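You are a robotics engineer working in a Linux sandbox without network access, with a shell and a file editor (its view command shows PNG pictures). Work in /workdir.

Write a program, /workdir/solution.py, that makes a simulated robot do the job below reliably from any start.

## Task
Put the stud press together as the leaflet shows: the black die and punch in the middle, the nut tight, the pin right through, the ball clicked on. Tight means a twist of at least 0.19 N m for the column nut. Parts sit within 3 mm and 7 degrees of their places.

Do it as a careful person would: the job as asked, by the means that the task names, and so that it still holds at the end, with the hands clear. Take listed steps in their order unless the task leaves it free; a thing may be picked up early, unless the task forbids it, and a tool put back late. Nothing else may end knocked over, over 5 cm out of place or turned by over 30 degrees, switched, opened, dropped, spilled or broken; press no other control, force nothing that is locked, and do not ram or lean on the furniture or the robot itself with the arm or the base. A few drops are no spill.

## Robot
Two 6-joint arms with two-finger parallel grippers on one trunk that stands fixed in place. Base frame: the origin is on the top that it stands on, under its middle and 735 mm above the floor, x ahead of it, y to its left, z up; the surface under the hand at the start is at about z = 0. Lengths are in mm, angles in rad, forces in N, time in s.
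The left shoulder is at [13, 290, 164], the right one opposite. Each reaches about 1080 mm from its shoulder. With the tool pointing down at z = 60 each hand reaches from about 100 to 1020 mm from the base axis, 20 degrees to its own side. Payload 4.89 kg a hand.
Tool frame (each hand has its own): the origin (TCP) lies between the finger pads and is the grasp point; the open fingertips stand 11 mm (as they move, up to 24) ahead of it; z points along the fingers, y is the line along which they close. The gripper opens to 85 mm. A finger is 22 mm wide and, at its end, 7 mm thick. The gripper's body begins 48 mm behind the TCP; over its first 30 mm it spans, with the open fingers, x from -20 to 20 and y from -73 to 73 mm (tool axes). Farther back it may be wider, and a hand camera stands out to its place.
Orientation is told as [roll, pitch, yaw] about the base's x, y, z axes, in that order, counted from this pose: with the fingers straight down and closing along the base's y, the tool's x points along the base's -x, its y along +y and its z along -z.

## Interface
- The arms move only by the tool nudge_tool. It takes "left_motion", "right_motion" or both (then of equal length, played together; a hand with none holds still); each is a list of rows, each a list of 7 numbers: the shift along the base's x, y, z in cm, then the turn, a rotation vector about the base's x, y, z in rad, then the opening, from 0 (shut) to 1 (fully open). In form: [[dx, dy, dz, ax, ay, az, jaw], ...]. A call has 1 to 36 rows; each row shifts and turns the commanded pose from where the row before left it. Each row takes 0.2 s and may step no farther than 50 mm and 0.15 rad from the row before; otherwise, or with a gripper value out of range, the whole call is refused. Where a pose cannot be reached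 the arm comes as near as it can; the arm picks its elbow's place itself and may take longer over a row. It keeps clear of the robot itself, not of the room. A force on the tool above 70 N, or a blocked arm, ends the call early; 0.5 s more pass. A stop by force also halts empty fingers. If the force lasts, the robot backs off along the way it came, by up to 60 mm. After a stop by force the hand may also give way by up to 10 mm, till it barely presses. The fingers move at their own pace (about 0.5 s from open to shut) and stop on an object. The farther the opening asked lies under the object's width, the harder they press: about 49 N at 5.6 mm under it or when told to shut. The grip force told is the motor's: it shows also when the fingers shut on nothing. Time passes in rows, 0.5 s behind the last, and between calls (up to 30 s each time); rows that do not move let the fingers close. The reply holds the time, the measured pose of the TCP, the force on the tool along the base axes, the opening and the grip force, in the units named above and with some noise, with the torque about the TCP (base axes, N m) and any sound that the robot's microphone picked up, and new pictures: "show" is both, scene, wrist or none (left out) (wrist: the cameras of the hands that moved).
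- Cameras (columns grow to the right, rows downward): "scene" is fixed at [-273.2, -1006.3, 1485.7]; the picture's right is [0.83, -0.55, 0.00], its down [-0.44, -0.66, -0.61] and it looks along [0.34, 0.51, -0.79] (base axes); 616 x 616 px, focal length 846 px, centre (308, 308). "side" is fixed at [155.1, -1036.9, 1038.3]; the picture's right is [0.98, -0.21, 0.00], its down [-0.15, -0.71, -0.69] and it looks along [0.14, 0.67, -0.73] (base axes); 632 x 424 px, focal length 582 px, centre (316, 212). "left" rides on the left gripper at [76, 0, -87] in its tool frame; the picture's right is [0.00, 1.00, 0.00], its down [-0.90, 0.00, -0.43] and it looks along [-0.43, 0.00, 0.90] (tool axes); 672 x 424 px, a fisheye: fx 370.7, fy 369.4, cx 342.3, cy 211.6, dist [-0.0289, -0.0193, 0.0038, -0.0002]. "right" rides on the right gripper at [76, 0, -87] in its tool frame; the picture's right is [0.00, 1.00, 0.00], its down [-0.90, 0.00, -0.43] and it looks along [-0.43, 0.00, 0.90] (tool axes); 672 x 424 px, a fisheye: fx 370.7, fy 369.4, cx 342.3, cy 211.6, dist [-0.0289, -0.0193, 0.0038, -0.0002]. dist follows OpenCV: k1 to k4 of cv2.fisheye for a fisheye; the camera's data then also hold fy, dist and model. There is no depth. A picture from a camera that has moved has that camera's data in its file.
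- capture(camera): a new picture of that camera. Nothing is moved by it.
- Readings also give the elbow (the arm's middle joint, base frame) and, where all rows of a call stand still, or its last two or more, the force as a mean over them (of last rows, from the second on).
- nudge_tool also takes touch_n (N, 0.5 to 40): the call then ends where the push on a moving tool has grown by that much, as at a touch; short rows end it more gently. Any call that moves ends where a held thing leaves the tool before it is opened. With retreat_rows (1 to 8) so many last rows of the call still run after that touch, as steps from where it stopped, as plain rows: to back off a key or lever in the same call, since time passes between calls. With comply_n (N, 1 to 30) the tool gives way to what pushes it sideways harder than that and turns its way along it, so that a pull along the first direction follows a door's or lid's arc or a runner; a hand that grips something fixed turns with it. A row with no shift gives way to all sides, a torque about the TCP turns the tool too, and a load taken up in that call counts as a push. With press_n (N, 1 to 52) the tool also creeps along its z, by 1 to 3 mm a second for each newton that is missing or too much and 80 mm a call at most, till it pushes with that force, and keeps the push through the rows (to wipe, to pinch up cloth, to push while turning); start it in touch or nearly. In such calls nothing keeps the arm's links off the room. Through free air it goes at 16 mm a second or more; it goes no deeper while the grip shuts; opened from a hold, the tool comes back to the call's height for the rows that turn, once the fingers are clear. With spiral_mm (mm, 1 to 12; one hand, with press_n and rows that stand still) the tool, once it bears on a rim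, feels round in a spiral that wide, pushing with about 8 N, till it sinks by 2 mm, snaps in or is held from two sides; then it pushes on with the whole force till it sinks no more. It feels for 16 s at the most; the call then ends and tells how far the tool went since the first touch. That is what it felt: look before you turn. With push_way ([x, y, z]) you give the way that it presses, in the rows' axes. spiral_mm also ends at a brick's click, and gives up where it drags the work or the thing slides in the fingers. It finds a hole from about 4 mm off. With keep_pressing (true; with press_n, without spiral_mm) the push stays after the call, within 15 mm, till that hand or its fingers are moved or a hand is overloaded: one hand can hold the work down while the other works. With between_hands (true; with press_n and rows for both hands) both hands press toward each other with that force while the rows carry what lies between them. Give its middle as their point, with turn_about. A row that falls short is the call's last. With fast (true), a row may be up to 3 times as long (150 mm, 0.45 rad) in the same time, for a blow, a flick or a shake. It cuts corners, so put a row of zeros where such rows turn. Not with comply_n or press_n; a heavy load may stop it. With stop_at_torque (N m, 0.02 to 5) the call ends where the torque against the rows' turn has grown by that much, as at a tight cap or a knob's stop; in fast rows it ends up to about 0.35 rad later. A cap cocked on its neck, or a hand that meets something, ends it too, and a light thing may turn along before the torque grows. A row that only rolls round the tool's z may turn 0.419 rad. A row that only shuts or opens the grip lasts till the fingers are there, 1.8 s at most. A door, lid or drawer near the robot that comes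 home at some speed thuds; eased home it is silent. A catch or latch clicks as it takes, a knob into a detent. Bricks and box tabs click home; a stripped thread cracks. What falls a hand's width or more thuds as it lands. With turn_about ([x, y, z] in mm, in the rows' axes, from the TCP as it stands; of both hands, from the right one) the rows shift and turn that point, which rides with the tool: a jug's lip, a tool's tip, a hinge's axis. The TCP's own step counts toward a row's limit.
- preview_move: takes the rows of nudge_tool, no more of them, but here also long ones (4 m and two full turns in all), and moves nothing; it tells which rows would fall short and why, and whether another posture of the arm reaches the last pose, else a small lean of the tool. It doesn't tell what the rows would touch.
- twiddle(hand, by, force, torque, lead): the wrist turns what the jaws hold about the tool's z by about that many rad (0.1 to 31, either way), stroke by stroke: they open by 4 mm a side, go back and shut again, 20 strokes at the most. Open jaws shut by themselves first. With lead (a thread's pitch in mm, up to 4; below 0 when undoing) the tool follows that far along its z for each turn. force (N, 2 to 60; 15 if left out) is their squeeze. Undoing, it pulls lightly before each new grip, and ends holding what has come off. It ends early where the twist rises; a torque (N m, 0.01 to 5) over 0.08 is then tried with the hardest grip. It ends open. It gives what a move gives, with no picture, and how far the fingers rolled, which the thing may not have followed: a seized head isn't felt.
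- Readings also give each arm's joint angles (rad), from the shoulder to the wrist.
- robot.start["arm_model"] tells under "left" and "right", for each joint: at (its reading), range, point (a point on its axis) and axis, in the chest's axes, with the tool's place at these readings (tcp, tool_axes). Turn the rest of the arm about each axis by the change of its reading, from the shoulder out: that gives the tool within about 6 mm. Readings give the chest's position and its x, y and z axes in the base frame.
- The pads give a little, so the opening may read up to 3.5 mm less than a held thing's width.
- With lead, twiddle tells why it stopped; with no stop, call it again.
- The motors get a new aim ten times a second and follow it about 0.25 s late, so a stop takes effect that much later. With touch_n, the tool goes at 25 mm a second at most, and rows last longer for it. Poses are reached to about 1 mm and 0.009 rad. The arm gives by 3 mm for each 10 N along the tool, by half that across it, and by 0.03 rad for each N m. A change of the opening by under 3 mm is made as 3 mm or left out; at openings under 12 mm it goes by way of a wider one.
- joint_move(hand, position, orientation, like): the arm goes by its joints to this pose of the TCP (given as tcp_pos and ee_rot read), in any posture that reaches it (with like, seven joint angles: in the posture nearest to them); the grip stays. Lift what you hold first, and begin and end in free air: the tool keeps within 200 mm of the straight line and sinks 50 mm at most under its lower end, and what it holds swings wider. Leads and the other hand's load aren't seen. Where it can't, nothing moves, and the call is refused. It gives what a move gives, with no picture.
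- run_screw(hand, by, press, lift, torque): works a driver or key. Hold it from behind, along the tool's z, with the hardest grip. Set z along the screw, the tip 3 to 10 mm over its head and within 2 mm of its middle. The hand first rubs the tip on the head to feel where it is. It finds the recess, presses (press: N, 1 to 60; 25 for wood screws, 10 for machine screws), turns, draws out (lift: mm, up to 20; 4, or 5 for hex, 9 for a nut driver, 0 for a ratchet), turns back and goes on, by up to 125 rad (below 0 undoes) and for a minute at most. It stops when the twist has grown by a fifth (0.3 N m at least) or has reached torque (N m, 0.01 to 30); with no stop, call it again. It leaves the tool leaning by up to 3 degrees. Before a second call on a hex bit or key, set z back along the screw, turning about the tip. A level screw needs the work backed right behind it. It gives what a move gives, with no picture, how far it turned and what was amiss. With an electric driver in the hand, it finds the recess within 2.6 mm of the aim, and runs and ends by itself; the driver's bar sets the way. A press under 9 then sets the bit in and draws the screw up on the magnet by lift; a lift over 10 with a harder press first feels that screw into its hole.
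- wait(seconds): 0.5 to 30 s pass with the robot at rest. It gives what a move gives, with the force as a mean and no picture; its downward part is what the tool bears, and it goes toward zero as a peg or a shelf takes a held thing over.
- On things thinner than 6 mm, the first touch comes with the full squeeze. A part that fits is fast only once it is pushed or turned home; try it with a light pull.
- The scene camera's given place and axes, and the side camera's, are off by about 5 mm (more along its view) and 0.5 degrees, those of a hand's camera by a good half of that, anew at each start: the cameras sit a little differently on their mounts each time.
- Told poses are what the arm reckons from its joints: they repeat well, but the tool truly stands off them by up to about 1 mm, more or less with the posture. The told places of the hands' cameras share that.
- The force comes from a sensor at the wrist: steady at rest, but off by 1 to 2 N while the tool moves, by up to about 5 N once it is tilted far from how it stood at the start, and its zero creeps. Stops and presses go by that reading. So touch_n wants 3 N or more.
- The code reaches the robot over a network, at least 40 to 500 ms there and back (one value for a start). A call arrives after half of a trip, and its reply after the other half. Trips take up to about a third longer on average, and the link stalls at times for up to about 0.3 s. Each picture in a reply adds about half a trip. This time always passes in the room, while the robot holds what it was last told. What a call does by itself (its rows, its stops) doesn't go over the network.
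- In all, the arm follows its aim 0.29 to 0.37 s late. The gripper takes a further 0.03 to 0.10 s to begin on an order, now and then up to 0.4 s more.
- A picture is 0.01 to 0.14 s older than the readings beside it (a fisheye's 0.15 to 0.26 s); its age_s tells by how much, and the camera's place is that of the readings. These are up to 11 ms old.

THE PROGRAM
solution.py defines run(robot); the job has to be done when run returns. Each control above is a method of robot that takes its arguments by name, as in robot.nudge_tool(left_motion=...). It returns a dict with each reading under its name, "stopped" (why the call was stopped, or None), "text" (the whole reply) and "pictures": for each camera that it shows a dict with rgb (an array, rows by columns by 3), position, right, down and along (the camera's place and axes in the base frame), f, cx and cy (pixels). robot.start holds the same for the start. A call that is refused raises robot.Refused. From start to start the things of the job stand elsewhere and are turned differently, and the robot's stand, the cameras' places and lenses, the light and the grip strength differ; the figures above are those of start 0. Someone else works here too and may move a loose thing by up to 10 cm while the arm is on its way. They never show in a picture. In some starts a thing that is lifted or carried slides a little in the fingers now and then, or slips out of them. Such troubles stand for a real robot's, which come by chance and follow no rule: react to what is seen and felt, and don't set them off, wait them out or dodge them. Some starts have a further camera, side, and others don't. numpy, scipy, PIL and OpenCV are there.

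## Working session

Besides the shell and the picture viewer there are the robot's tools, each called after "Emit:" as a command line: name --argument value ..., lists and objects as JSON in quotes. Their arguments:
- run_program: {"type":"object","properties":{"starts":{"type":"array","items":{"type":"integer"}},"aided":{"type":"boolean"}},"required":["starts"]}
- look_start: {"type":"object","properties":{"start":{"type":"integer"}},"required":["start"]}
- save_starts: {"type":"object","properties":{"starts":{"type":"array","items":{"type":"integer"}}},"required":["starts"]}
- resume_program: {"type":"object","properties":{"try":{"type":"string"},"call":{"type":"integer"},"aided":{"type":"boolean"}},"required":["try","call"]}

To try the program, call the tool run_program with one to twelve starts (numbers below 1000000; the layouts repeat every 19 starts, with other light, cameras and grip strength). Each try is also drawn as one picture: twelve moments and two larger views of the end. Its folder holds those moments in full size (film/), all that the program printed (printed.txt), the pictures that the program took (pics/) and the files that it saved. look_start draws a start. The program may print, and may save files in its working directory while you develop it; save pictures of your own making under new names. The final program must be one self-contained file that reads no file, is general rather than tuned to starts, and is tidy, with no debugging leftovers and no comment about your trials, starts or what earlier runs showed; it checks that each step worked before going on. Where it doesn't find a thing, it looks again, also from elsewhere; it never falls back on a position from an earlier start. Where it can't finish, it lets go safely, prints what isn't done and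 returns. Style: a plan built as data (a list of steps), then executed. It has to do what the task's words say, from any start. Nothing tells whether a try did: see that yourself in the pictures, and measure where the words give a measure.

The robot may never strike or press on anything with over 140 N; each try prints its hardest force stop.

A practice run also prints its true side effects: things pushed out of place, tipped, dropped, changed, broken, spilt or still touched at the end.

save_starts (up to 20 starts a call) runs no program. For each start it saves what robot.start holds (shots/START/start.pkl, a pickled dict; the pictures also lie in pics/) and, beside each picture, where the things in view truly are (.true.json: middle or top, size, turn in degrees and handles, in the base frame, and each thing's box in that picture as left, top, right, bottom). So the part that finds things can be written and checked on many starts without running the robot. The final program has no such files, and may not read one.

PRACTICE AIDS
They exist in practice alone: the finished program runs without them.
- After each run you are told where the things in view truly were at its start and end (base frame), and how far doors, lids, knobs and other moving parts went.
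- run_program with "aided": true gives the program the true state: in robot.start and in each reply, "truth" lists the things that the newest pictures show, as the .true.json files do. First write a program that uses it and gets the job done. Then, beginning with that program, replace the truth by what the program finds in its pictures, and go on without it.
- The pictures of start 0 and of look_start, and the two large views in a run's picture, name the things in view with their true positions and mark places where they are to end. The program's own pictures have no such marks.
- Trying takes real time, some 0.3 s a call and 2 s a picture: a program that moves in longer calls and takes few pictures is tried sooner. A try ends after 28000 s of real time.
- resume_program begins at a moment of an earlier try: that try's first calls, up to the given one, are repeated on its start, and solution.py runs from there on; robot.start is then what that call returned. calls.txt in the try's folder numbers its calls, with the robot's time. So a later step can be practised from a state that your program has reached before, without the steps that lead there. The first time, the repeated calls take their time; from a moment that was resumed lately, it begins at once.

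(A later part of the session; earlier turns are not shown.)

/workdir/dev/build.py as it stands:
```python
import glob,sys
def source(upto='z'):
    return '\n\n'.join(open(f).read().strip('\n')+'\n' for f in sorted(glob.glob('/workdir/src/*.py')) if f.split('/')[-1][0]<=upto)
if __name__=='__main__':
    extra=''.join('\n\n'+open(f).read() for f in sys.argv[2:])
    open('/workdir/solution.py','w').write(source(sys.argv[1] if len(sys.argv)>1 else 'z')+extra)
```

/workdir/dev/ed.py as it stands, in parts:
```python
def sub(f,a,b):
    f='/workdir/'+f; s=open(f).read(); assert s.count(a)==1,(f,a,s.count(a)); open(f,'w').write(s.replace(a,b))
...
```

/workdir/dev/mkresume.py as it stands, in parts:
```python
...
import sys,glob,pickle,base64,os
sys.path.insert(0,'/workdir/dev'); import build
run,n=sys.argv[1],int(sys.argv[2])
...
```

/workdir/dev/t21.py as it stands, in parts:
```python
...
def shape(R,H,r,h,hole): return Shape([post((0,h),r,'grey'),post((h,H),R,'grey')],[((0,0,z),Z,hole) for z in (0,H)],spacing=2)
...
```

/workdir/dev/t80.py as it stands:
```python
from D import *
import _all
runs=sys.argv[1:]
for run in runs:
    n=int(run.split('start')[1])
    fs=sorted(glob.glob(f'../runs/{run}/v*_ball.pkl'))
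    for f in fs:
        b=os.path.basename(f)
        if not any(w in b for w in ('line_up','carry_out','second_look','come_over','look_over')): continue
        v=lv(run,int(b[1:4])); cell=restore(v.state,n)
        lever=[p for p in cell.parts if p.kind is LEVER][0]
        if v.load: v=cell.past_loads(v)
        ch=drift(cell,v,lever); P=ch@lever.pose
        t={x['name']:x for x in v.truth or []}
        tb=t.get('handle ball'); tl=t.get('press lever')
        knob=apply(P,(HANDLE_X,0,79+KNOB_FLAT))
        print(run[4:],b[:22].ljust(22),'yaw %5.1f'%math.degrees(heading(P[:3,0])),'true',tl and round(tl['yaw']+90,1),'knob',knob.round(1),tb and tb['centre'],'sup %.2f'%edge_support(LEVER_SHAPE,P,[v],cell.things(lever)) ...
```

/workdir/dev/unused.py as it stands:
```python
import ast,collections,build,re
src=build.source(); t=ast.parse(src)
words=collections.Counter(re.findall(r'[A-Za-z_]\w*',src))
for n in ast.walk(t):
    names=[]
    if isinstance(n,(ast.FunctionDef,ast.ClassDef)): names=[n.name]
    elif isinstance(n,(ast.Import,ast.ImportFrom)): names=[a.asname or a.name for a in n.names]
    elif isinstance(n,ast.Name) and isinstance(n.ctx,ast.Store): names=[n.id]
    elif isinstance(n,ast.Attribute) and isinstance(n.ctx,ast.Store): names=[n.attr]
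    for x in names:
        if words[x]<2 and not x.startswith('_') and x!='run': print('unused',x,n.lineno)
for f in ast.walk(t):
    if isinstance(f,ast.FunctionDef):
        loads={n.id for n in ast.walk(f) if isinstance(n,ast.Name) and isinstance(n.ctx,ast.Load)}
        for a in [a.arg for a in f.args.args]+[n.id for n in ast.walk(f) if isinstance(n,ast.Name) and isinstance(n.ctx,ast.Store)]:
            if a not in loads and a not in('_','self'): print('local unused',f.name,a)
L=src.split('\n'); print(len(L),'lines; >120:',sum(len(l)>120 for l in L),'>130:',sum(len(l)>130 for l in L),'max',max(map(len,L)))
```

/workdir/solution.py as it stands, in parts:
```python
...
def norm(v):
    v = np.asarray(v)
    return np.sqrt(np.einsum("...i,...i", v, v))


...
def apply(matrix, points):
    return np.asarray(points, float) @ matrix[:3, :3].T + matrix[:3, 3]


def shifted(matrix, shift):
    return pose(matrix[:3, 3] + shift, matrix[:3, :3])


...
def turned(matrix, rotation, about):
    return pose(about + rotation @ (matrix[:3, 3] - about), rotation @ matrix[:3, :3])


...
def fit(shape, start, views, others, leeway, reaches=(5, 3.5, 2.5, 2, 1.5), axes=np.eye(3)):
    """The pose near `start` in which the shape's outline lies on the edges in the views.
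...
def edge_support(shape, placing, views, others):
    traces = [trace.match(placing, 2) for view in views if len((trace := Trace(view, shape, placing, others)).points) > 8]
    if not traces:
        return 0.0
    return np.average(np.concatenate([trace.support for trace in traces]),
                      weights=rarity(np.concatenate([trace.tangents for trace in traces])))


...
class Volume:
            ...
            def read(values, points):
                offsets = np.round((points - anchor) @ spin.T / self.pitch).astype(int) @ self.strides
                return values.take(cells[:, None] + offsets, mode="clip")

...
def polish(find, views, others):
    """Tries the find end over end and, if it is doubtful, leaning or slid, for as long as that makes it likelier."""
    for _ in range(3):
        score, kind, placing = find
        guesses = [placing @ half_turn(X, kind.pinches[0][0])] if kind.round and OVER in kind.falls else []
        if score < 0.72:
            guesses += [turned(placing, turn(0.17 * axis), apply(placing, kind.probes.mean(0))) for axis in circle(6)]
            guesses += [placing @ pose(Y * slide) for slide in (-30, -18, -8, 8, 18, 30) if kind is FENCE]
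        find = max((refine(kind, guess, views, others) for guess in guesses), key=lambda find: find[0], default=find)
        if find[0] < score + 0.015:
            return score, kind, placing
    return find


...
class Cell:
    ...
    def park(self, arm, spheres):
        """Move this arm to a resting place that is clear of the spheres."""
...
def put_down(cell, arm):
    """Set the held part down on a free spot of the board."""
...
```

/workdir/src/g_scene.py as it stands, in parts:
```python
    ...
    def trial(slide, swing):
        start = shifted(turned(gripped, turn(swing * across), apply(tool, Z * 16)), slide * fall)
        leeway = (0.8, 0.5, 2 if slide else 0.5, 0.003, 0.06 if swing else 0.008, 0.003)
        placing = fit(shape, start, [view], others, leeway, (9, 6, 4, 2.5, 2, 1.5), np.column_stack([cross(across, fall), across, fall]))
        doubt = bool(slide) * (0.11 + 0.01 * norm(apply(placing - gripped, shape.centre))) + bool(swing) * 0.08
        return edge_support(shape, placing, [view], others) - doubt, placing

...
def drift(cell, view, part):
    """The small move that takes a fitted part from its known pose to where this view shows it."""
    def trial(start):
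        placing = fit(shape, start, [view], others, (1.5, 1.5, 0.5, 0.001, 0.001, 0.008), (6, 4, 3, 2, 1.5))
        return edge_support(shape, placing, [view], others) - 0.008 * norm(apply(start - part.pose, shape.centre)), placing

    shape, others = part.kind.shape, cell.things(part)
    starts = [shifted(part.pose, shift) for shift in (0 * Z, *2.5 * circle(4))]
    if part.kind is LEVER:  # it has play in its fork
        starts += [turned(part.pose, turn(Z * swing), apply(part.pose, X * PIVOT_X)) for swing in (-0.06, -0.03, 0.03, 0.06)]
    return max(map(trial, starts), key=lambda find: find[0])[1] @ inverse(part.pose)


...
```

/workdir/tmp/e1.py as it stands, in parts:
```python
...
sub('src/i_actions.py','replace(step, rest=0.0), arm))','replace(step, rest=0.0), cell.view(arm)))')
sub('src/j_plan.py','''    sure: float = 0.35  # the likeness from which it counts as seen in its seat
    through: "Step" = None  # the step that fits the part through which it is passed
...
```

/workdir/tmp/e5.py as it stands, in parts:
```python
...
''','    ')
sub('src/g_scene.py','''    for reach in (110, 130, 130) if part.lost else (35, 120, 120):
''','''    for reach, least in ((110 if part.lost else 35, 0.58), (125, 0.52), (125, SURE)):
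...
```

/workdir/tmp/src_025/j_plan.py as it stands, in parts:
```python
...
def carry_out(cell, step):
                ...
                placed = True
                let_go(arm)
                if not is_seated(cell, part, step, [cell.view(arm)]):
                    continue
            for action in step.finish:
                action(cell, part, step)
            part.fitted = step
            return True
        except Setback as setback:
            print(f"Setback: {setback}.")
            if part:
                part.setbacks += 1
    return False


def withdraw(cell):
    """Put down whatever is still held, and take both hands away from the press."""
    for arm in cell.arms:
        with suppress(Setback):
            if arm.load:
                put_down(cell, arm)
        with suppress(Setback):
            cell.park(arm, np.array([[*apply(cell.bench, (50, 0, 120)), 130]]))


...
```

View /workdir/tmp/o.png

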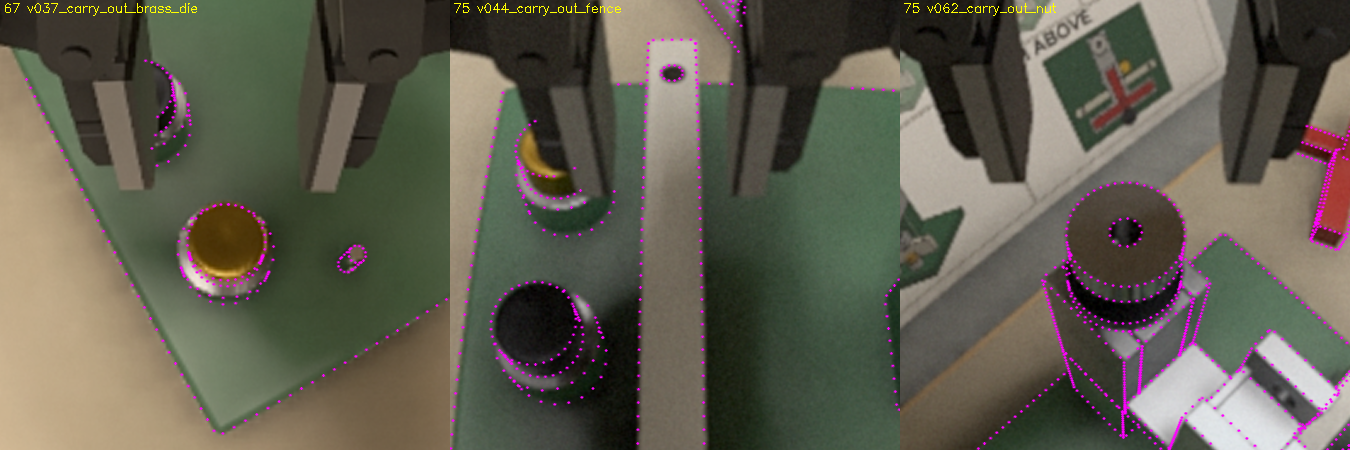

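```bash
cd /workdir && cat src/h_grips.py && sed -n 1,60p src/a_geometry.py
```

```text
# ---------------------------------------------------------------- choosing grips

SPREAD = 10.0  # how much wider than a part the fingers open
STANDOFF = 45.0  # the straight run of the open hand to a part and away from it
LIFT = 55.0
SHOVE = 45.0  # how far a part that is hemmed in is pushed at a time
HOVER = 22.0  # the gap between a part and its seat while both are looked at
STEEPEST = 1.15  # how far the hand may lean to pick a part up
NO_WAY = (np.inf, None)


@dataclass
class Grip:
    hold: np.ndarray  # the part's pose in the tool frame
    width: float
    cost: float
    pinch: int
    central: bool


@lru_cache(maxsize=None)
def grips_on(kind):
    """All ways to have the pads on the kind's pinches: from any side, and more or less deep and off centre."""
    grips = []
    for (rank, (middle, across, width)), side, lean in itertools.product(
            enumerate(kind.pinches), SIDES[kind.round:], np.arange(0, 2 * np.pi, np.pi / 12)):
        along = turn(across * lean) @ turn_onto(X, across) @ -Z
        rotation = np.column_stack([cross(side * across, along), side * across, along])
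        for aside, depth in itertools.product((0, -4, 4, -7, 7), (2, 4, 6, 9, 13)):
            tool = pose(middle - rotation @ [aside, 0, fingertip(width) - depth], rotation)
            grips.append(Grip(inverse(tool), width, 0.3 * rank + 0.05 * abs(aside) + 1.6 / depth, rank, aside == 0))
    return grips


def cheapest(candidates, judge):
    """The cheapest (cost, result) that `judge` makes of the candidates, given as (least cost, item)."""
    best = NO_WAY
    for least, item in sorted(candidates, key=lambda candidate: candidate[0]):
        if least >= best[0] - 0.04:
            break
        best = min(best, judge(least, item), key=lambda outcome: outcome[0])
    return best


def tools_at(arm, kind, grip, placing, steepest):
    """Costs and poses of the tool that has this grip on a part in this pose."""
    tools = placing @ kind.symmetries @ inverse(grip.hold)
    lean = np.arccos(-tools[:, 2, 2].clip(-1, 1))
    outward = unit((placing[:3, 3] - arm.root) * [1, 1, 0])
    return np.where(lean < steepest, lean ** 2 + 0.1 * (1 + tools[:, :3, 0] @ outward), np.inf), tools


def plan_reach(cell, arm, part, grip, placing, out, steepest, wanted):
    """(cost, tool) for taking or leaving the part in this pose, from which the shift `out` frees it."""
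    costs, tools = tools_at(arm, part.kind, grip, placing, steepest)
    for hand, failed, setbacks in part.shunned:
        alike = (np.einsum("kij,ij->k", tools[:, :3, :3], failed[:3, :3]) > 2.8) & (norm((tools - failed)[:, :3, 3]) < 150)
        costs[alike] += np.inf if hand is arm and setbacks == part.setbacks else 1
    things = cell.things(part)
    around = things + part.kind.shape.bulk.at(placing)
    tightest = -0.7 if grip is part.grip else 0.5  # a measured hold is off by the camera's error

    def crowding(room):
        return np.where(room > tightest, 0.4 * np.maximum(wanted - room, 0), np.inf)

    def judge(_, k):
        tool, room = tools[k], wanted
        if not all(cell.stance(arm, place, things) for place in (tool, shifted(tool, out), backed(tool, STANDOFF))):
            return NO_WAY
        for share in (0, 0.33, 0.67, 1):
            room = min(room, hand_gap(grip.width + SPREAD, backed(tool, share * STANDOFF), around, wanted))
            if room <= tightest:
                return NO_WAY
            room = min(room, hand_gap(grip.width, shifted(tool, share * out), things, wanted))
        return costs[k] + crowding(room), tool

    corners = np.array([(x, side * (grip.width / 2 + y), fingertip(grip.width), 1)
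                        for x in (-11, -4, 4, 11) for side in SIDES for y in (0, 6, 12)])
    corners = (corners @ tools.transpose(0, 2, 1))[..., :3]
    room = things.near(corners[0].mean(0), 70).distance(corners.reshape(-1, 3)).reshape(len(tools), -1).min(1)
    return cheapest(zip(costs + crowding(room), range(len(tools))), judge)


def plan_fit(cell, arm, part, grip, step):
    """(cost, (tool, how far short of its seat the part then is)) for fitting the part with this grip."""
    def judge(least, short):
        out = -step.way_in(cell) * (step.entry + HOVER - short)
        cost, tool = plan_reach(cell, arm, part, grip, step.home(cell, short), out, step.steepest, 2.0)
        return least + cost, (tool, short)

    return cheapest({0.06 * slack ** 2: step.rest + slack for slack in (0, step.slack / 2, step.slack)}.items(), judge)


def least_fit_cost(cell, arm, grip, step):
    return tools_at(arm, step.kind, grip, step.home(cell), step.steepest)[0].min()


def plan_handover(cell, giver, part, held, step):
    """(cost, (grip, poses in the giver's tool frame)) for the other hand to take the part over and then fit it."""
    taker, holding = cell.other(giver), hand_bulk(held.width) + hand_bulk(held.width + SPREAD)
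    loaded = holding + part.kind.shape.bulk.at(held.hold)

    def clear(grip, offset):
        return offset[2, 2] < 0.3 and all(
            hand_gap(grip.width, shifted(offset, Z * back), holding, 3) >= 3
            and hand_gap(grip.width + SPREAD, backed(offset, back), loaded, 3) >= 3 for back in (0, 15, 30, 50, 80))

    def judge(_, grip):
        offsets = [offset for offset in held.hold @ part.kind.symmetries @ inverse(grip.hold) if clear(grip, offset)]
        return (grip.cost + plan_fit(cell, taker, part, grip, step)[0], (grip, offsets)) if offsets else NO_WAY

    return cheapest([(grip.cost + least_fit_cost(cell, taker, grip, step), grip)
                     for grip in grips_on(part.kind) if grip.central], judge)


def picks_of(cell, part):
    """The grips that are not too steep for the lying part, as (least cost, (arm, grip, their own cost))."""
    reaching = {arm: 0.5 * rank + 3 * (norm((part.middle - cell.other(arm).root)[:2]) < 280)
                for rank, arm in enumerate(cell.arms_for(part.middle))}
    picks = [(tools_at(arm, part.kind, grip, part.pose, STEEPEST)[0].min(), arm, grip, grip.cost + reaching[arm])
             for arm in cell.arms for grip in grips_on(part.kind)]
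    return [(least + cost, (arm, grip, cost)) for least, arm, grip, cost in picks if least < np.inf]


def plan_pick(cell, part, arm, grip, cost):
    """(cost, (arm, grip, tool)) for picking the part up in this way."""
    more, tool = plan_reach(cell, arm, part, grip, part.pose, Z * LIFT, STEEPEST, 3.5)
    return cost + more, (arm, grip, tool)


def plain_picks(cell, part):
    """The best way to pick the part up by each of its pinches, whatever is to follow; the best of them first."""
    picks = picks_of(cell, part)
    bests = [cheapest([pick for pick in picks if pick[1][1].pinch == rank], lambda _, choice: plan_pick(cell, part, *choice))
             for rank in range(len(part.kind.pinches))]
    return [pick for cost, pick in sorted(bests, key=lambda best: best[0]) if pick]


def choose_pick(cell, part, step):
    """(arm, grip, tool): so that the part can be fitted at once, or else be handed over, or at least be moved."""
    def judge(_, choice):
        cost, pick = plan_pick(cell, part, *choice)
        return (cost + plan_fit(cell, pick[0], part, pick[1], step)[0], pick) if cost < np.inf else NO_WAY

    direct = cheapest([(least + least_fit_cost(cell, *choice[:2], step), choice) for least, choice in picks_of(cell, part)], judge)[1]
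    picks = [direct] if direct else plain_picks(cell, part)
    if len(picks) > 1:
        return next((pick for pick in picks if plan_handover(cell, pick[0], part, pick[1], step)[1]), picks[0])
    return picks[0] if picks else None


def shoves(skin, way):
    """Costs and poses of the shut hand that stands just behind a part, given by its skin, to push it this way."""
    low, high = skin[:, 2].min(), skin[:, 2].max()
    directions = [-Z, *(direction for direction in sphere(110) if direction[2] < -math.cos(STEEPEST))]
    for height in (low + 2.5, low + 3.5, (low + high) / 2, 0.25 * low + 0.75 * high):
        upper = skin[skin[:, 2] > height]
        spot = np.array([*upper.mean(0)[:2], height])
        spot += way * ((upper - spot) @ way)[abs((upper - spot) @ cross(Z, way)) < 14].min(initial=0)
        for direction, quarter in itertools.product(directions, range(4)):
            rotation = tool_rotation(direction, heading(way) + quarter * np.pi / 2)
            tips = gripper(0)[0].skin @ rotation.T
            lowest = tips[tips[:, 2] < tips[:, 2].min() + 1].mean(0)
            ahead = ((tips - lowest) @ way)[tips[:, 2] < lowest[2] + high - height].max()
            yield angle_between(direction, -Z) ** 2 + 9 / (high - height), pose(spot - lowest - way * (ahead + 4), rotation)


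def plan_shove(cell, part):
    """(arm, tool, shift) for pushing the part towards the open with the shut fingers; None if there is no way."""
    kind, things, choices = part.kind, cell.things(part), []
    beside = things[np.diff(things.distances(np.array([part.middle, part.middle + Z])))[:, 0] < 0.9]

    def judge(least, choice):
        arm, tool, shift = choice
        places = [(backed(tool, share * STANDOFF), things + part.bulk) for share in (0, 0.33, 0.67, 1)]
        places += [(backed(shifted(tool, share * shift), back), things) for share, back in ((0.5, 0), (1, 0), (1, STANDOFF))]
        free = all(hand_gap(0, place, obstacles, 3) > 1.5 and cell.stance(arm, place, things) for place, obstacles in places)
        return (least, choice) if free else NO_WAY

    for way in circle(16) @ turn(Z * np.pi / 16):
        if not any(kind.overlaps(shifted(part.pose, share * SHOVE * way), beside) for share in (0.2, 0.4, 0.7, 1)):
            room = gap(kind.shape, shifted(part.pose, SHOVE * way), beside, SHOVE)
            choices += [(cost - room / 15 + 0.5 * rank, (arm, tool, (SHOVE + 4) * way))
                        for cost, tool in shoves(apply(part.pose, kind.probes), way)
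                        for rank, arm in enumerate(cell.arms_for(part.middle))]
    return cheapest(choices, judge)[1]
"""Assembles the stud press.  Lengths are in mm, angles in rad, forces in N; poses are 4 x 4 matrices."""
import copy
import itertools
import math
from collections import Counter
from contextlib import suppress
from dataclasses import dataclass, replace
from functools import cached_property, lru_cache

import cv2
import numpy as np
from scipy import ndimage
from scipy.sparse.csgraph import dijkstra
from scipy.spatial.transform import Rotation

# ---------------------------------------------------------------- geometry

X, Y, Z = np.eye(3)
DOWN = np.diag([-1.0, 1.0, -1.0])
HANDS = ("left", "right")


def norm(v):
    v = np.asarray(v)
    return np.sqrt(np.einsum("...i,...i", v, v))


def unit(v):
    v = np.asarray(v, float)
    return v / np.maximum(norm(v), 1e-12)[..., None]


def cross(a, b):
    a, b = np.asarray(a), np.asarray(b)
    return a[..., [1, 2, 0]] * b[..., [2, 0, 1]] - a[..., [2, 0, 1]] * b[..., [1, 2, 0]]


def turn(rotvec):
    return cv2.Rodrigues(np.asarray(rotvec, float))[0]


def rotvec_of(rotation):
    return Rotation.from_matrix(rotation).as_rotvec()


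def angle_between(a, b):
    return math.acos(float(np.clip(unit(a) @ unit(b), -1, 1)))


def turn_onto(a, b):
    """The shortest turn that takes direction a to direction b."""
    axis = cross(a, b)
    if norm(axis) < 1e-9:
        axis = cross(a, X if abs(unit(a)[0]) < 0.9 else Y)
    return turn(unit(axis) * angle_between(a, b))


def pose(position=(0, 0, 0), rotation=np.eye(3)):
    matrix = np.eye(4)
    matrix[:3, :3], matrix[:3, 3] = rotation, position
```

```bash
cd /workdir && python3 dev/build.py z && python3 dev/unused.py; wc solution.py; grep -n -i 'truth\|pickle\|open(\|debug\|trial\b\|start [0-9]\|TODO' solution.py; awk 'length>140' solution.py | wc -l; python3 -m pyflakes solution.py 2>&1 | head
```

```text
local unused plain_picks cost
2259 lines; >120: 64 >130: 14 max 140
  2258  14269 114623 solution.py
1606:    def trial(slide, swing):
1614:    support, placing = max((trial(*slip) for slip in slips), key=lambda find: find[0])
1621:    def trial(start):
1629:    return max(map(trial, starts), key=lambda find: find[0])[1] @ inverse(part.pose)
0
python3.13: No module named pyflakes
```

```bash
cd /workdir && python3 - <<'E'
import sys; sys.path.insert(0,'/workdir/dev')
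from ed import *
sub('src/g_scene.py','def trial(slide, swing):','def fitted_after(slide, swing):')
sub('src/g_scene.py','max((trial(*slip) for slip in slips)','max((fitted_after(*slip) for slip in slips)')
sub('src/g_scene.py','def trial(start):','def fitted_from(guess):')
sub('src/g_scene.py','''        placing = fit(shape, start, [view], others, (1.5, 1.5, 0.5, 0.001, 0.001, 0.008), (6, 4, 3, 2, 1.5))
        return edge_support(shape, placing, [view], others) - 0.008 * norm(apply(start - part.pose, shape.centre)), placing''',
'''        placing = fit(shape, guess, [view], others, (1.5, 1.5, 0.5, 0.001, 0.001, 0.008), (6, 4, 3, 2, 1.5))
        return edge_support(shape, placing, [view], others) - 0.008 * norm(apply(guess - part.pose, shape.centre)), placing''')
sub('src/g_scene.py','    starts = [shifted(part.pose, shift)','    guesses = [shifted(part.pose, shift)')
sub('src/g_scene.py','        starts += [turned(','        guesses += [turned(')
sub('src/g_scene.py','max(map(trial, starts)','max(map(fitted_from, guesses)')
sub('src/h_grips.py','return [pick for cost, pick in sorted(bests','return [pick for _, pick in sorted(bests')
sub('src/j_plan.py','        except Setback as setback:','        except (Setback, cell.robot.Refused) as setback:')
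sub('src/j_plan.py','''        with suppress(Setback):
            if arm.load:
                put_down(cell, arm)
        with suppress(Setback):
            cell.park(''','''        with suppress(Setback, cell.robot.Refused):
            if arm.load:
                put_down(cell, arm)
        with suppress(Setback, cell.robot.Refused):
            cell.park(''')
E
python3 dev/build.py z && python3 dev/unused.py; python3 -c "
import ast,sys; ast.parse(open('solution.py').read()); sys.path.insert(0,'.'); import solution; print('imports ok', len(solution.PLAN))"; cd dev && python3 t80.py 031_start57; cd ..; grep -c '_pk\|log(' solution.py; grep -n '[^.]log(' solution.py | head; cp solution.py tmp/solution_035.py; rm -rf tmp/src_035; cp -r src tmp/src_035; md5sum solution.py
```

```text
2259 lines; >120: 64 >130: 14 max 140
imports ok 16
start57 v124_line_up_ball.pkl  yaw  -0.2 true 1.0 knob [320.9 -59.2 230.5] [321.0, -63.0, 264.0] sup 0.72
start57 v125_carry_out_ball.pk yaw   3.3 true 3.0 knob [321.9 -64.9 230.9] [322.0, -65.0, 233.0] sup 0.67
start57 v126_second_look_ball. yaw   3.4 true 3.0 knob [320.6 -65.8 230.6] [322.0, -65.0, 233.0] sup 0.68
start57 v127_second_look_ball. yaw   3.0 true 3.0 knob [320.4 -65.1 230.7] [322.0, -65.0, 233.0] sup 0.77
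4
38efb3ba8becbdaea22b8f89ff140809  solution.py
```

Emit:
run_program --starts '[1010,1011,1012,1013,1014,1015,1016,1017,1018,1019]'

```text
start 1010: the program ran to its end; ended at 1040 s after 308 calls; force stops 0; side effects: none; picture: runs/035_start1010/film.png
truly, at the start (base frame, mm): edge fence middle [189.0, 286.0, 26.0], turned 162.0 degrees; press head middle [414.0, 155.0, 48.0], turned -90.0 degrees; thick washer middle [330.0, 285.0, 23.0], turned -90.0 degrees; stud die middle [243.0, -325.0, 20.0], turned -95.0 degrees; return spring middle [422.0, -492.0, 12.0], turned 76.0 degrees; stud punch middle [355.0, -295.0, 43.0], turned -90.0 degrees; eyelet die middle [269.0, -379.0, 24.0], turned 102.0 degrees; return spring middle [508.0, -412.0, 23.0], turned 152.0 degrees; eyelet punch middle [314.0, -339.0, 43.0], turned 176.0 degrees; stud die middle [257.0, -159.0, 24.0], turned 81.0 degrees; return spring middle [210.0, -65.0, 23.0], turned -132.0 degrees; stud punch middle [355.0, -230.0, 43.0], turned -90.0 degrees; press lever middle [467.0, -270.0, 58.0], turned -90.0 degrees; pivot pin middle [450.0, -394.0, 27.0], turned 24.0 degrees; column nut middle [463.0, 383.0, 8.0], turned 26.0 degrees; handle ball middle [519.0, 350.0, 26.0], turned -112.0 degrees
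truly, at the end (base frame, mm): edge fence middle [378.0, -60.0, 46.0], turned -90.0 degrees; press head middle [404.0, -60.0, 123.0], turned -90.0 degrees; thick washer middle [458.0, -60.0, 159.0], turned -137.0 degrees; stud die middle [345.0, -112.0, 44.0], turned -72.0 degrees; return spring middle [346.0, -7.0, 114.0], turned -137.0 degrees; stud punch middle [346.0, -8.0, 106.0], turned -50.0 degrees; eyelet die middle [345.0, -60.0, 44.0], turned 132.0 degrees; return spring middle [346.0, -61.0, 114.0], turned -160.0 degrees; eyelet punch middle [346.0, -60.0, 106.0], turned -153.0 degrees; stud die middle [345.0, -8.0, 44.0], turned 90.0 degrees; return spring middle [346.0, -112.0, 114.0], turned -157.0 degrees; stud punch middle [346.0, -112.0, 106.0], turned -77.0 degrees; press lever middle [363.0, -60.0, 185.0], turned -90.0 degrees; pivot pin middle [402.0, -68.0, 147.0], turned 8.0 degrees; column nut middle [458.0, -60.0, 170.0], turned -73.0 degrees; handle ball middle [322.0, -60.0, 232.0], turned 144.0 degrees
Setback: the head is no longer where it was.
The press is assembled.

start 1011: the program ran to its end; ended at 1051 s after 314 calls; force stops 0; side effects: none; picture: runs/035_start1011/film.png
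truly, at the start (base frame, mm): edge fence middle [156.0, 181.0, 17.0], turned -118.0 degrees; press head middle [414.0, 205.0, 48.0], turned -90.0 degrees; thick washer middle [330.0, 335.0, 23.0], turned -90.0 degrees; stud die middle [235.0, -245.0, 26.0], turned -90.0 degrees; return spring middle [289.0, -152.0, 23.0], turned 14.0 degrees; stud punch middle [355.0, -245.0, 43.0], turned -90.0 degrees; eyelet die middle [331.0, -329.0, 24.0], turned -77.0 degrees; return spring middle [525.0, -414.0, 23.0], turned -115.0 degrees; eyelet punch middle [385.0, -335.0, 43.0], turned -142.0 degrees; stud die middle [235.0, -180.0, 26.0], turned -90.0 degrees; return spring middle [446.0, -439.0, 12.0], turned 65.0 degrees; stud punch middle [355.0, -180.0, 43.0], turned -90.0 degrees; press lever middle [559.0, -316.0, 53.0], turned -165.0 degrees; pivot pin middle [450.0, -344.0, 27.0], turned 24.0 degrees; column nut middle [429.0, 423.0, 10.0], turned 161.0 degrees; handle ball middle [591.0, 290.0, 15.0], turned -5.0 degrees
truly, at the end (base frame, mm): edge fence middle [379.0, -10.0, 46.0], turned -90.0 degrees; press head middle [404.0, -10.0, 123.0], turned -90.0 degrees; thick washer middle [459.0, -10.0, 159.0], turned -137.0 degrees; stud die middle [345.0, -62.0, 44.0], turned -92.0 degrees; return spring middle [345.0, -62.0, 114.0], turned -2.0 degrees; stud punch middle [346.0, -62.0, 106.0], turned -82.0 degrees; eyelet die middle [345.0, -10.0, 44.0], turned -56.0 degrees; return spring middle [346.0, -10.0, 114.0], turned -69.0 degrees; eyelet punch middle [346.0, -11.0, 106.0], turned -99.0 degrees; stud die middle [345.0, 42.0, 44.0], turned -77.0 degrees; return spring middle [346.0, 42.0, 114.0], turned -142.0 degrees; stud punch middle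 [346.0, 42.0, 106.0], turned -65.0 degrees; press lever middle [363.0, -10.0, 185.0], turned -89.0 degrees; pivot pin middle [402.0, -17.0, 147.0], turned 8.0 degrees; column nut middle [458.0, -10.0, 170.0], turned 76.0 degrees; handle ball middle [322.0, -11.0, 232.0], turned -32.0 degrees
Setback: the fingers did not close on the black die as they should.
The press is assembled.

start 1012: the program ran to its end; ended at 974 s after 312 calls; force stops 0; side effects: none; picture: runs/035_start1012/film.png
truly, at the start (base frame, mm): edge fence middle [225.0, 138.0, 28.0], turned 26.0 degrees; press head middle [414.0, 155.0, 48.0], turned -90.0 degrees; thick washer middle [330.0, 285.0, 23.0], turned -90.0 degrees; stud die middle [235.0, -295.0, 26.0], turned -90.0 degrees; return spring middle [377.0, -445.0, 23.0], turned 2.0 degrees; stud punch middle [349.0, -318.0, 43.0], turned 11.0 degrees; eyelet die middle [218.0, -334.0, 20.0], turned 68.0 degrees; return spring middle [512.0, -414.0, 23.0], turned 38.0 degrees; eyelet punch middle [405.0, -370.0, 43.0], turned 122.0 degrees; stud die middle [235.0, -230.0, 26.0], turned -90.0 degrees; return spring middle [547.0, -391.0, 12.0], turned 94.0 degrees; stud punch middle [355.0, -230.0, 43.0], turned -90.0 degrees; press lever middle [456.0, -233.0, 58.0], turned 177.0 degrees; pivot pin middle [450.0, -394.0, 27.0], turned 24.0 degrees; column nut middle [386.0, 307.0, 19.0], turned 148.0 degrees; handle ball middle [492.0, 398.0, 14.0], turned 18.0 degrees
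truly, at the end (base frame, mm): edge fence middle [378.0, -59.0, 46.0], turned -90.0 degrees; press head middle [404.0, -60.0, 123.0], turned -90.0 degrees; thick washer middle [459.0, -59.0, 159.0], turned -135.0 degrees; stud die middle [345.0, -8.0, 44.0], turned -171.0 degrees; return spring middle [346.0, -59.0, 114.0], turned 47.0 degrees; stud punch middle [346.0, -111.0, 106.0], turned 41.0 degrees; eyelet die middle [345.0, -60.0, 44.0], turned 34.0 degrees; return spring middle [346.0, -7.0, 114.0], turned 96.0 degrees; eyelet punch middle [346.0, -59.0, 106.0], turned 152.0 degrees; stud die middle [345.0, -112.0, 44.0], turned -94.0 degrees; return spring middle [345.0, -111.0, 114.0], turned 139.0 degrees; stud punch middle [346.0, -7.0, 106.0], turned -61.0 degrees; press lever middle [363.0, -59.0, 185.0], turned -90.0 degrees; pivot pin middle [401.0, -67.0, 147.0], turned 8.0 degrees; column nut middle [458.0, -60.0, 170.0], turned -14.0 degrees; handle ball middle [322.0, -59.0, 232.0], turned 42.0 degrees
The press is assembled.

start 1013: the program ran to its end; ended at 953 s after 289 calls; force stops 0; side effects: none; picture: runs/035_start1013/film.png
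truly, at the start (base frame, mm): edge fence middle [233.0, 98.0, 28.0], turned 100.0 degrees; press head middle [352.0, 160.0, 48.0], turned 102.0 degrees; thick washer middle [330.0, 285.0, 23.0], turned -90.0 degrees; stud die middle [264.0, -298.0, 24.0], turned -171.0 degrees; return spring middle [391.0, -262.0, 23.0], turned 123.0 degrees; stud punch middle [355.0, -295.0, 43.0], turned -90.0 degrees; eyelet die middle [262.0, -382.0, 24.0], turned 162.0 degrees; return spring middle [534.0, -386.0, 23.0], turned -170.0 degrees; eyelet punch middle [348.0, -343.0, 43.0], turned 75.0 degrees; stud die middle [279.0, -180.0, 24.0], turned -14.0 degrees; return spring middle [275.0, -447.0, 23.0], turned -107.0 degrees; stud punch middle [345.0, -204.0, 43.0], turned 31.0 degrees; press lever middle [467.0, -270.0, 58.0], turned -90.0 degrees; pivot pin middle [449.0, -394.0, 27.0], turned 21.0 degrees; column nut middle [445.0, 323.0, 19.0], turned -142.0 degrees; handle ball middle [604.0, 296.0, 15.0], turned 83.0 degrees
truly, at the end (base frame, mm): edge fence middle [378.0, -60.0, 46.0], turned 90.0 degrees; press head middle [404.0, -60.0, 123.0], turned -90.0 degrees; thick washer middle [459.0, -60.0, 159.0], turned -135.0 degrees; stud die middle [345.0, -8.0, 44.0], turned 99.0 degrees; return spring middle [346.0, -8.0, 114.0], turned 172.0 degrees; stud punch middle [346.0, -8.0, 106.0], turned -55.0 degrees; eyelet die middle [345.0, -60.0, 44.0], turned -169.0 degrees; return spring middle [346.0, -60.0, 114.0], turned -124.0 degrees; eyelet punch middle [346.0, -60.0, 106.0], turned 107.0 degrees; stud die middle [345.0, -112.0, 44.0], turned -23.0 degrees; return spring middle [346.0, -112.0, 114.0], turned -70.0 degrees; stud punch middle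 [346.0, -111.0, 106.0], turned 46.0 degrees; press lever middle [364.0, -60.0, 185.0], turned -89.0 degrees; pivot pin middle [402.0, -67.0, 147.0], turned 8.0 degrees; column nut middle [458.0, -60.0, 170.0], turned 62.0 degrees; handle ball middle [322.0, -60.0, 232.0], turned -16.0 degrees
The press is assembled.

start 1014: the program ran to its end; ended at 1092 s after 325 calls; force stops 0; side effects: none; picture: runs/035_start1014/film.png
truly, at the start (base frame, mm): edge fence middle [111.0, 69.0, 7.0], turned -85.0 degrees; press head middle [400.0, 186.0, 48.0], turned 85.0 degrees; thick washer middle [280.0, 335.0, 23.0], turned -90.0 degrees; stud die middle [210.0, -229.0, 20.0], turned 158.0 degrees; return spring middle [447.0, -378.0, 23.0], turned -135.0 degrees; stud punch middle [305.0, -245.0, 43.0], turned -90.0 degrees; eyelet die middle [142.0, -265.0, 13.0], turned -134.0 degrees; return spring middle [135.0, -55.0, 8.0], turned -91.0 degrees; eyelet punch middle [321.0, -282.0, 43.0], turned 79.0 degrees; stud die middle [147.0, -128.0, 13.0], turned -160.0 degrees; return spring middle [469.0, 22.0, 23.0], turned -159.0 degrees; stud punch middle [232.0, -92.0, 43.0], turned -154.0 degrees; press lever middle [417.0, -220.0, 58.0], turned -90.0 degrees; pivot pin middle [399.0, -344.0, 27.0], turned 24.0 degrees; column nut middle [346.0, 359.0, 19.0], turned 89.0 degrees; handle ball middle [465.0, 353.0, 26.0], turned -2.0 degrees
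truly, at the end (base frame, mm): edge fence middle [328.0, -9.0, 46.0], turned 90.0 degrees; press head middle [354.0, -10.0, 123.0], turned -90.0 degrees; thick washer middle [409.0, -10.0, 159.0], turned 45.0 degrees; stud die middle [296.0, -62.0, 44.0], turned -154.0 degrees; return spring middle [296.0, 42.0, 114.0], turned -75.0 degrees; stud punch middle [296.0, 42.0, 106.0], turned -59.0 degrees; eyelet die middle [295.0, -10.0, 44.0], turned -167.0 degrees; return spring middle [296.0, -62.0, 114.0], turned 158.0 degrees; eyelet punch middle [296.0, -10.0, 106.0], turned 119.0 degrees; stud die middle [296.0, 42.0, 44.0], turned -171.0 degrees; return spring middle [296.0, -10.0, 114.0], turned 170.0 degrees; stud punch middle [296.0, -62.0, 106.0], turned -160.0 degrees; press lever middle [313.0, -9.0, 185.0], turned -90.0 degrees; pivot pin middle [352.0, -17.0, 147.0], turned 8.0 degrees; column nut middle [408.0, -10.0, 170.0], turned -70.0 degrees; handle ball middle [272.0, -9.0, 232.0], turned -81.0 degrees
The press is assembled.

start 1015: the program ran to its end; ended at 1144 s after 358 calls; force stops 0; side effects: none; picture: runs/035_start1015/film.png
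truly, at the start (base frame, mm): edge fence middle [281.0, 190.0, 28.0], turned -114.0 degrees; press head middle [431.0, 230.0, 48.0], turned -179.0 degrees; thick washer middle [330.0, 335.0, 23.0], turned -90.0 degrees; stud die middle [235.0, -245.0, 26.0], turned -90.0 degrees; return spring middle [246.0, -130.0, 23.0], turned 155.0 degrees; stud punch middle [355.0, -245.0, 43.0], turned -90.0 degrees; eyelet die middle [220.0, -276.0, 22.0], turned 24.0 degrees; return spring middle [427.0, -150.0, 23.0], turned -18.0 degrees; eyelet punch middle [374.0, -297.0, 43.0], turned 14.0 degrees; stud die middle [235.0, -180.0, 26.0], turned -90.0 degrees; return spring middle [293.0, -262.0, 23.0], turned -123.0 degrees; stud punch middle [355.0, -180.0, 43.0], turned -90.0 degrees; press lever middle [325.0, -439.0, 57.0], turned -81.0 degrees; pivot pin middle [450.0, -344.0, 27.0], turned 24.0 degrees; column nut middle [387.0, 376.0, 19.0], turned -176.0 degrees; handle ball middle [574.0, 466.0, 14.0], turned -160.0 degrees
truly, at the end (base frame, mm): edge fence middle [378.0, -10.0, 46.0], turned -90.0 degrees; press head middle [404.0, -10.0, 123.0], turned -90.0 degrees; thick washer middle [459.0, -10.0, 159.0], turned -135.0 degrees; stud die middle [345.0, -62.0, 44.0], turned -88.0 degrees; return spring middle [345.0, -10.0, 114.0], turned 140.0 degrees; stud punch middle [346.0, -63.0, 106.0], turned -75.0 degrees; eyelet die middle [345.0, -10.0, 44.0], turned -134.0 degrees; return spring middle [346.0, -62.0, 114.0], turned -2.0 degrees; eyelet punch middle [346.0, -11.0, 106.0], turned 59.0 degrees; stud die middle [345.0, 42.0, 44.0], turned -82.0 degrees; return spring middle [346.0, 42.0, 114.0], turned -142.0 degrees; stud punch middle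 [346.0, 42.0, 106.0], turned -75.0 degrees; press lever middle [364.0, -10.0, 185.0], turned -90.0 degrees; pivot pin middle [402.0, -18.0, 147.0], turned 8.0 degrees; column nut middle [458.0, -10.0, 170.0], turned 14.0 degrees; handle ball middle [322.0, -10.0, 232.0], turned 176.0 degrees
The press is assembled.

start 1016: the program ran to its end; ended at 1012 s after 319 calls; force stops 0; side effects: none; picture: runs/035_start1016/film.png
truly, at the start (base frame, mm): edge fence middle [187.0, 174.0, 25.0], turned 60.0 degrees; press head middle [421.0, 253.0, 48.0], turned -155.0 degrees; thick washer middle [330.0, 385.0, 23.0], turned -90.0 degrees; stud die middle [235.0, -195.0, 26.0], turned -90.0 degrees; return spring middle [247.0, -335.0, 23.0], turned 114.0 degrees; stud punch middle [355.0, -195.0, 43.0], turned -90.0 degrees; eyelet die middle [235.0, -260.0, 26.0], turned -90.0 degrees; return spring middle [391.0, -155.0, 23.0], turned -1.0 degrees; eyelet punch middle [388.0, -254.0, 43.0], turned -15.0 degrees; stud die middle [235.0, -130.0, 26.0], turned -90.0 degrees; return spring middle [245.0, -58.0, 23.0], turned -72.0 degrees; stud punch middle [355.0, -130.0, 43.0], turned -90.0 degrees; press lever middle [467.0, -170.0, 58.0], turned -90.0 degrees; pivot pin middle [449.0, -294.0, 27.0], turned 24.0 degrees; column nut middle [460.0, 467.0, 14.0], turned -149.0 degrees; handle ball middle [616.0, 382.0, 15.0], turned 94.0 degrees
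truly, at the end (base frame, mm): edge fence middle [378.0, 40.0, 46.0], turned 90.0 degrees; press head middle [404.0, 40.0, 123.0], turned -90.0 degrees; thick washer middle [459.0, 40.0, 159.0], turned -136.0 degrees; stud die middle [345.0, -12.0, 44.0], turned -76.0 degrees; return spring middle [346.0, 94.0, 114.0], turned 140.0 degrees; stud punch middle [346.0, 93.0, 106.0], turned -61.0 degrees; eyelet die middle [345.0, 40.0, 44.0], turned -88.0 degrees; return spring middle [345.0, -11.0, 114.0], turned 57.0 degrees; eyelet punch middle [346.0, 41.0, 106.0], turned 14.0 degrees; stud die middle [345.0, 92.0, 44.0], turned -90.0 degrees; return spring middle [346.0, 40.0, 114.0], turned -89.0 degrees; stud punch middle [345.0, -11.0, 106.0], turned -74.0 degrees; press lever middle [364.0, 40.0, 185.0], turned -89.0 degrees; pivot pin middle [402.0, 33.0, 147.0], turned 8.0 degrees; column nut middle [458.0, 40.0, 170.0], turned -32.0 degrees; handle ball middle [322.0, 39.0, 232.0], turned -93.0 degrees
The press is assembled.

start 1017: the program ran to its end; ended at 997 s after 308 calls; force stops 0; side effects: none; picture: runs/035_start1017/film.png
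truly, at the start (base frame, mm): edge fence middle [208.0, 57.0, 28.0], turned -79.0 degrees; press head middle [395.0, 154.0, 48.0], turned -31.0 degrees; thick washer middle [280.0, 285.0, 23.0], turned -90.0 degrees; stud die middle [185.0, -295.0, 26.0], turned -90.0 degrees; return spring middle [470.0, -98.0, 23.0], turned 146.0 degrees; stud punch middle [305.0, -295.0, 43.0], turned -90.0 degrees; eyelet die middle [258.0, -323.0, 24.0], turned 115.0 degrees; return spring middle [380.0, -452.0, 23.0], turned -20.0 degrees; eyelet punch middle [342.0, -338.0, 43.0], turned -96.0 degrees; stud die middle [185.0, -230.0, 26.0], turned -90.0 degrees; return spring middle [313.0, -490.0, 12.0], turned -26.0 degrees; stud punch middle [305.0, -230.0, 43.0], turned -90.0 degrees; press lever middle [417.0, -270.0, 58.0], turned -90.0 degrees; pivot pin middle [399.0, -394.0, 27.0], turned 24.0 degrees; column nut middle [391.0, 371.0, 10.0], turned 16.0 degrees; handle ball middle [562.0, 359.0, 15.0], turned -87.0 degrees
truly, at the end (base frame, mm): edge fence middle [329.0, -61.0, 46.0], turned -90.0 degrees; press head middle [354.0, -60.0, 123.0], turned -90.0 degrees; thick washer middle [409.0, -60.0, 159.0], turned -150.0 degrees; stud die middle [295.0, -112.0, 44.0], turned 93.0 degrees; return spring middle [296.0, -59.0, 114.0], turned 177.0 degrees; stud punch middle [296.0, -7.0, 106.0], turned -60.0 degrees; eyelet die middle [295.0, -60.0, 44.0], turned 142.0 degrees; return spring middle [296.0, -111.0, 114.0], turned 55.0 degrees; eyelet punch middle [296.0, -59.0, 106.0], turned -53.0 degrees; stud die middle [295.0, -8.0, 44.0], turned -105.0 degrees; return spring middle [296.0, -7.0, 114.0], turned 127.0 degrees; stud punch middle [296.0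, -111.0, 106.0], turned -75.0 degrees; press lever middle [314.0, -60.0, 185.0], turned -89.0 degrees; pivot pin middle [352.0, -67.0, 147.0], turned 172.0 degrees; column nut middle [408.0, -60.0, 170.0], turned -87.0 degrees; handle ball middle [272.0, -61.0, 232.0], turned 27.0 degrees
The press is assembled.

start 1018: the program ran to its end; ended at 987 s after 298 calls; force stops 0; side effects: none; picture: runs/035_start1018/film.png
truly, at the start (base frame, mm): edge fence middle [163.0, 295.0, 24.0], turned -6.0 degrees; press head middle [414.0, 205.0, 48.0], turned -90.0 degrees; thick washer middle [330.0, 335.0, 23.0], turned -90.0 degrees; stud die middle [235.0, -245.0, 26.0], turned -90.0 degrees; return spring middle [267.0, -346.0, 23.0], turned -145.0 degrees; stud punch middle [355.0, -245.0, 43.0], turned -90.0 degrees; eyelet die middle [218.0, -325.0, 24.0], turned 8.0 degrees; return spring middle [273.0, -65.0, 23.0], turned 129.0 degrees; eyelet punch middle [380.0, -295.0, 43.0], turned -43.0 degrees; stud die middle [235.0, -180.0, 26.0], turned -90.0 degrees; return spring middle [211.0, -132.0, 23.0], turned -38.0 degrees; stud punch middle [355.0, -180.0, 43.0], turned -90.0 degrees; press lever middle [467.0, -220.0, 58.0], turned -90.0 degrees; pivot pin middle [450.0, -344.0, 27.0], turned 24.0 degrees; column nut middle [414.0, 365.0, 19.0], turned -54.0 degrees; handle ball middle [491.0, 399.0, 26.0], turned 82.0 degrees
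truly, at the end (base frame, mm): edge fence middle [378.0, -10.0, 46.0], turned -90.0 degrees; press head middle [404.0, -10.0, 123.0], turned -90.0 degrees; thick washer middle [459.0, -10.0, 159.0], turned -134.0 degrees; stud die middle [346.0, 42.0, 44.0], turned -76.0 degrees; return spring middle [346.0, -63.0, 114.0], turned -118.0 degrees; stud punch middle [346.0, -62.0, 106.0], turned -75.0 degrees; eyelet die middle [345.0, -10.0, 44.0], turned -151.0 degrees; return spring middle [345.0, -11.0, 114.0], turned 128.0 degrees; eyelet punch middle [346.0, -11.0, 106.0], turned 3.0 degrees; stud die middle [345.0, -62.0, 44.0], turned -92.0 degrees; return spring middle [346.0, 42.0, 114.0], turned -39.0 degrees; stud punch middle [346.0, 42.0, 106.0], turned -75.0 degrees; press lever middle [363.0, -10.0, 185.0], turned -89.0 degrees; pivot pin middle [402.0, -18.0, 147.0], turned 7.0 degrees; column nut middle [458.0, -10.0, 170.0], turned 144.0 degrees; handle ball middle [321.0, -10.0, 232.0], turned 9.0 degrees
The press is assembled.

start 1019: the program ran to its end; ended at 1026 s after 301 calls; force stops 0; side effects: none; picture: runs/035_start1019/film.png
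truly, at the start (base frame, mm): edge fence middle [182.0, 242.0, 25.0], turned 134.0 degrees; press head middle [368.0, 202.0, 48.0], turned -162.0 degrees; thick washer middle [330.0, 335.0, 23.0], turned -90.0 degrees; stud die middle [251.0, -226.0, 24.0], turned -3.0 degrees; return spring middle [411.0, -315.0, 23.0], turned 134.0 degrees; stud punch middle [334.0, -241.0, 43.0], turned 129.0 degrees; eyelet die middle [193.0, -305.0, 13.0], turned -84.0 degrees; return spring middle [433.0, -450.0, 8.0], turned 178.0 degrees; eyelet punch middle [344.0, -342.0, 43.0], turned 13.0 degrees; stud die middle [216.0, -140.0, 24.0], turned -60.0 degrees; return spring middle [220.0, -390.0, 23.0], turned 63.0 degrees; stud punch middle [283.0, -113.0, 43.0], turned -5.0 degrees; press lever middle [557.0, -336.0, 53.0], turned 82.0 degrees; pivot pin middle [449.0, -344.0, 27.0], turned 24.0 degrees; column nut middle [386.0, 389.0, 19.0], turned -129.0 degrees; handle ball middle [499.0, 369.0, 26.0], turned -94.0 degrees
truly, at the end (base frame, mm): edge fence middle [378.0, -9.0, 46.0], turned 90.0 degrees; press head middle [404.0, -9.0, 123.0], turned -91.0 degrees; thick washer middle [459.0, -10.0, 159.0], turned -135.0 degrees; stud die middle [345.0, -62.0, 44.0], turned -3.0 degrees; return spring middle [346.0, -9.0, 114.0], turned 157.0 degrees; stud punch middle [345.0, -61.0, 106.0], turned 144.0 degrees; eyelet die middle [346.0, -10.0, 44.0], turned 133.0 degrees; return spring middle [346.0, -61.0, 114.0], turned 126.0 degrees; eyelet punch middle [346.0, -8.0, 106.0], turned 50.0 degrees; stud die middle [345.0, 42.0, 44.0], turned -60.0 degrees; return spring middle [347.0, 43.0, 114.0], turned 106.0 degrees; stud punch middle [346.0, 44.0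, 106.0], turned -6.0 degrees; press lever middle [363.0, -10.0, 185.0], turned -90.0 degrees; pivot pin middle [402.0, -17.0, 147.0], turned 8.0 degrees; column nut middle [458.0, -10.0, 170.0], turned 70.0 degrees; handle ball middle [322.0, -10.0, 232.0], turned 162.0 degrees
The press is assembled.
```

```bash
cd /workdir; ls runs/035_start1017/pics | tail -5; ls runs/035_start1011/pics | sed -n '55,90p' | tr '\n' ' '; cat runs/035_start1011/printed.txt; sed -n '36,62p' runs/035_start1011/calls.txt | tr '\n' ';'; python3 - <<'E'
import cv2,glob,numpy as np
fs=sorted(glob.glob('/workdir/runs/035_start1017/pics/*.png'))[-3:]
print(fs)
ims=[(255*(cv2.imread(f)[::-1,::-1]/255.)**0.75).astype(np.uint8) for f in fs]
cv2.imwrite('/workdir/tmp/o.png',np.hstack(ims))
E
```

```text
346_right.png
352_right.json
352_right.png
353_right.json
353_right.png
036_right.json 036_right.png 039_right.json 039_right.png 045_right.json 045_right.png 051_right.json 051_right.png 052_right.json 052_right.png 053_right.json 053_right.png 056_right.json 056_right.png 063_right.json 063_right.png 064_right.json 064_right.png 066_right.json 066_right.png 068_right.json 068_right.png 069_right.json 069_right.png 072_right.json 072_right.png 081_left.json 081_left.png 087_right.json 087_right.png 089_left.json 089_left.png 096_left.json 096_left.png 097_right.json 097_right.png Setback: the fingers did not close on the black die as they should.
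The press is assembled.
36 127.1 s nudge_tool;37 129.1 s nudge_tool;38 132.9 s nudge_tool;39 137.5 s nudge_tool;40 139.5 s nudge_tool;41 142.8 s nudge_tool;42 144.2 s nudge_tool;43 146.6 s nudge_tool;44 148.3 s nudge_tool;45 149.8 s nudge_tool;46 151.2 s nudge_tool;47 154.1 s nudge_tool;48 158.8 s nudge_tool;49 168.1 s nudge_tool;50 172.1 s nudge_tool;51 177.4 s nudge_tool;52 181.3 s nudge_tool;53 184.4 s nudge_tool;54 185.8 s nudge_tool;55 188.3 s nudge_tool;56 190.0 s nudge_tool;57 193.1 s nudge_tool;58 194.7 s nudge_tool;59 199.3 s nudge_tool;60 205.6 s nudge_tool;61 207.1 s nudge_tool;62 209.5 s nudge_tool;['/workdir/runs/035_start1017/pics/346_right.png', '/workdir/runs/035_start1017/pics/352_right.png', '/workdir/runs/035_start1017/pics/353_right.png']
```

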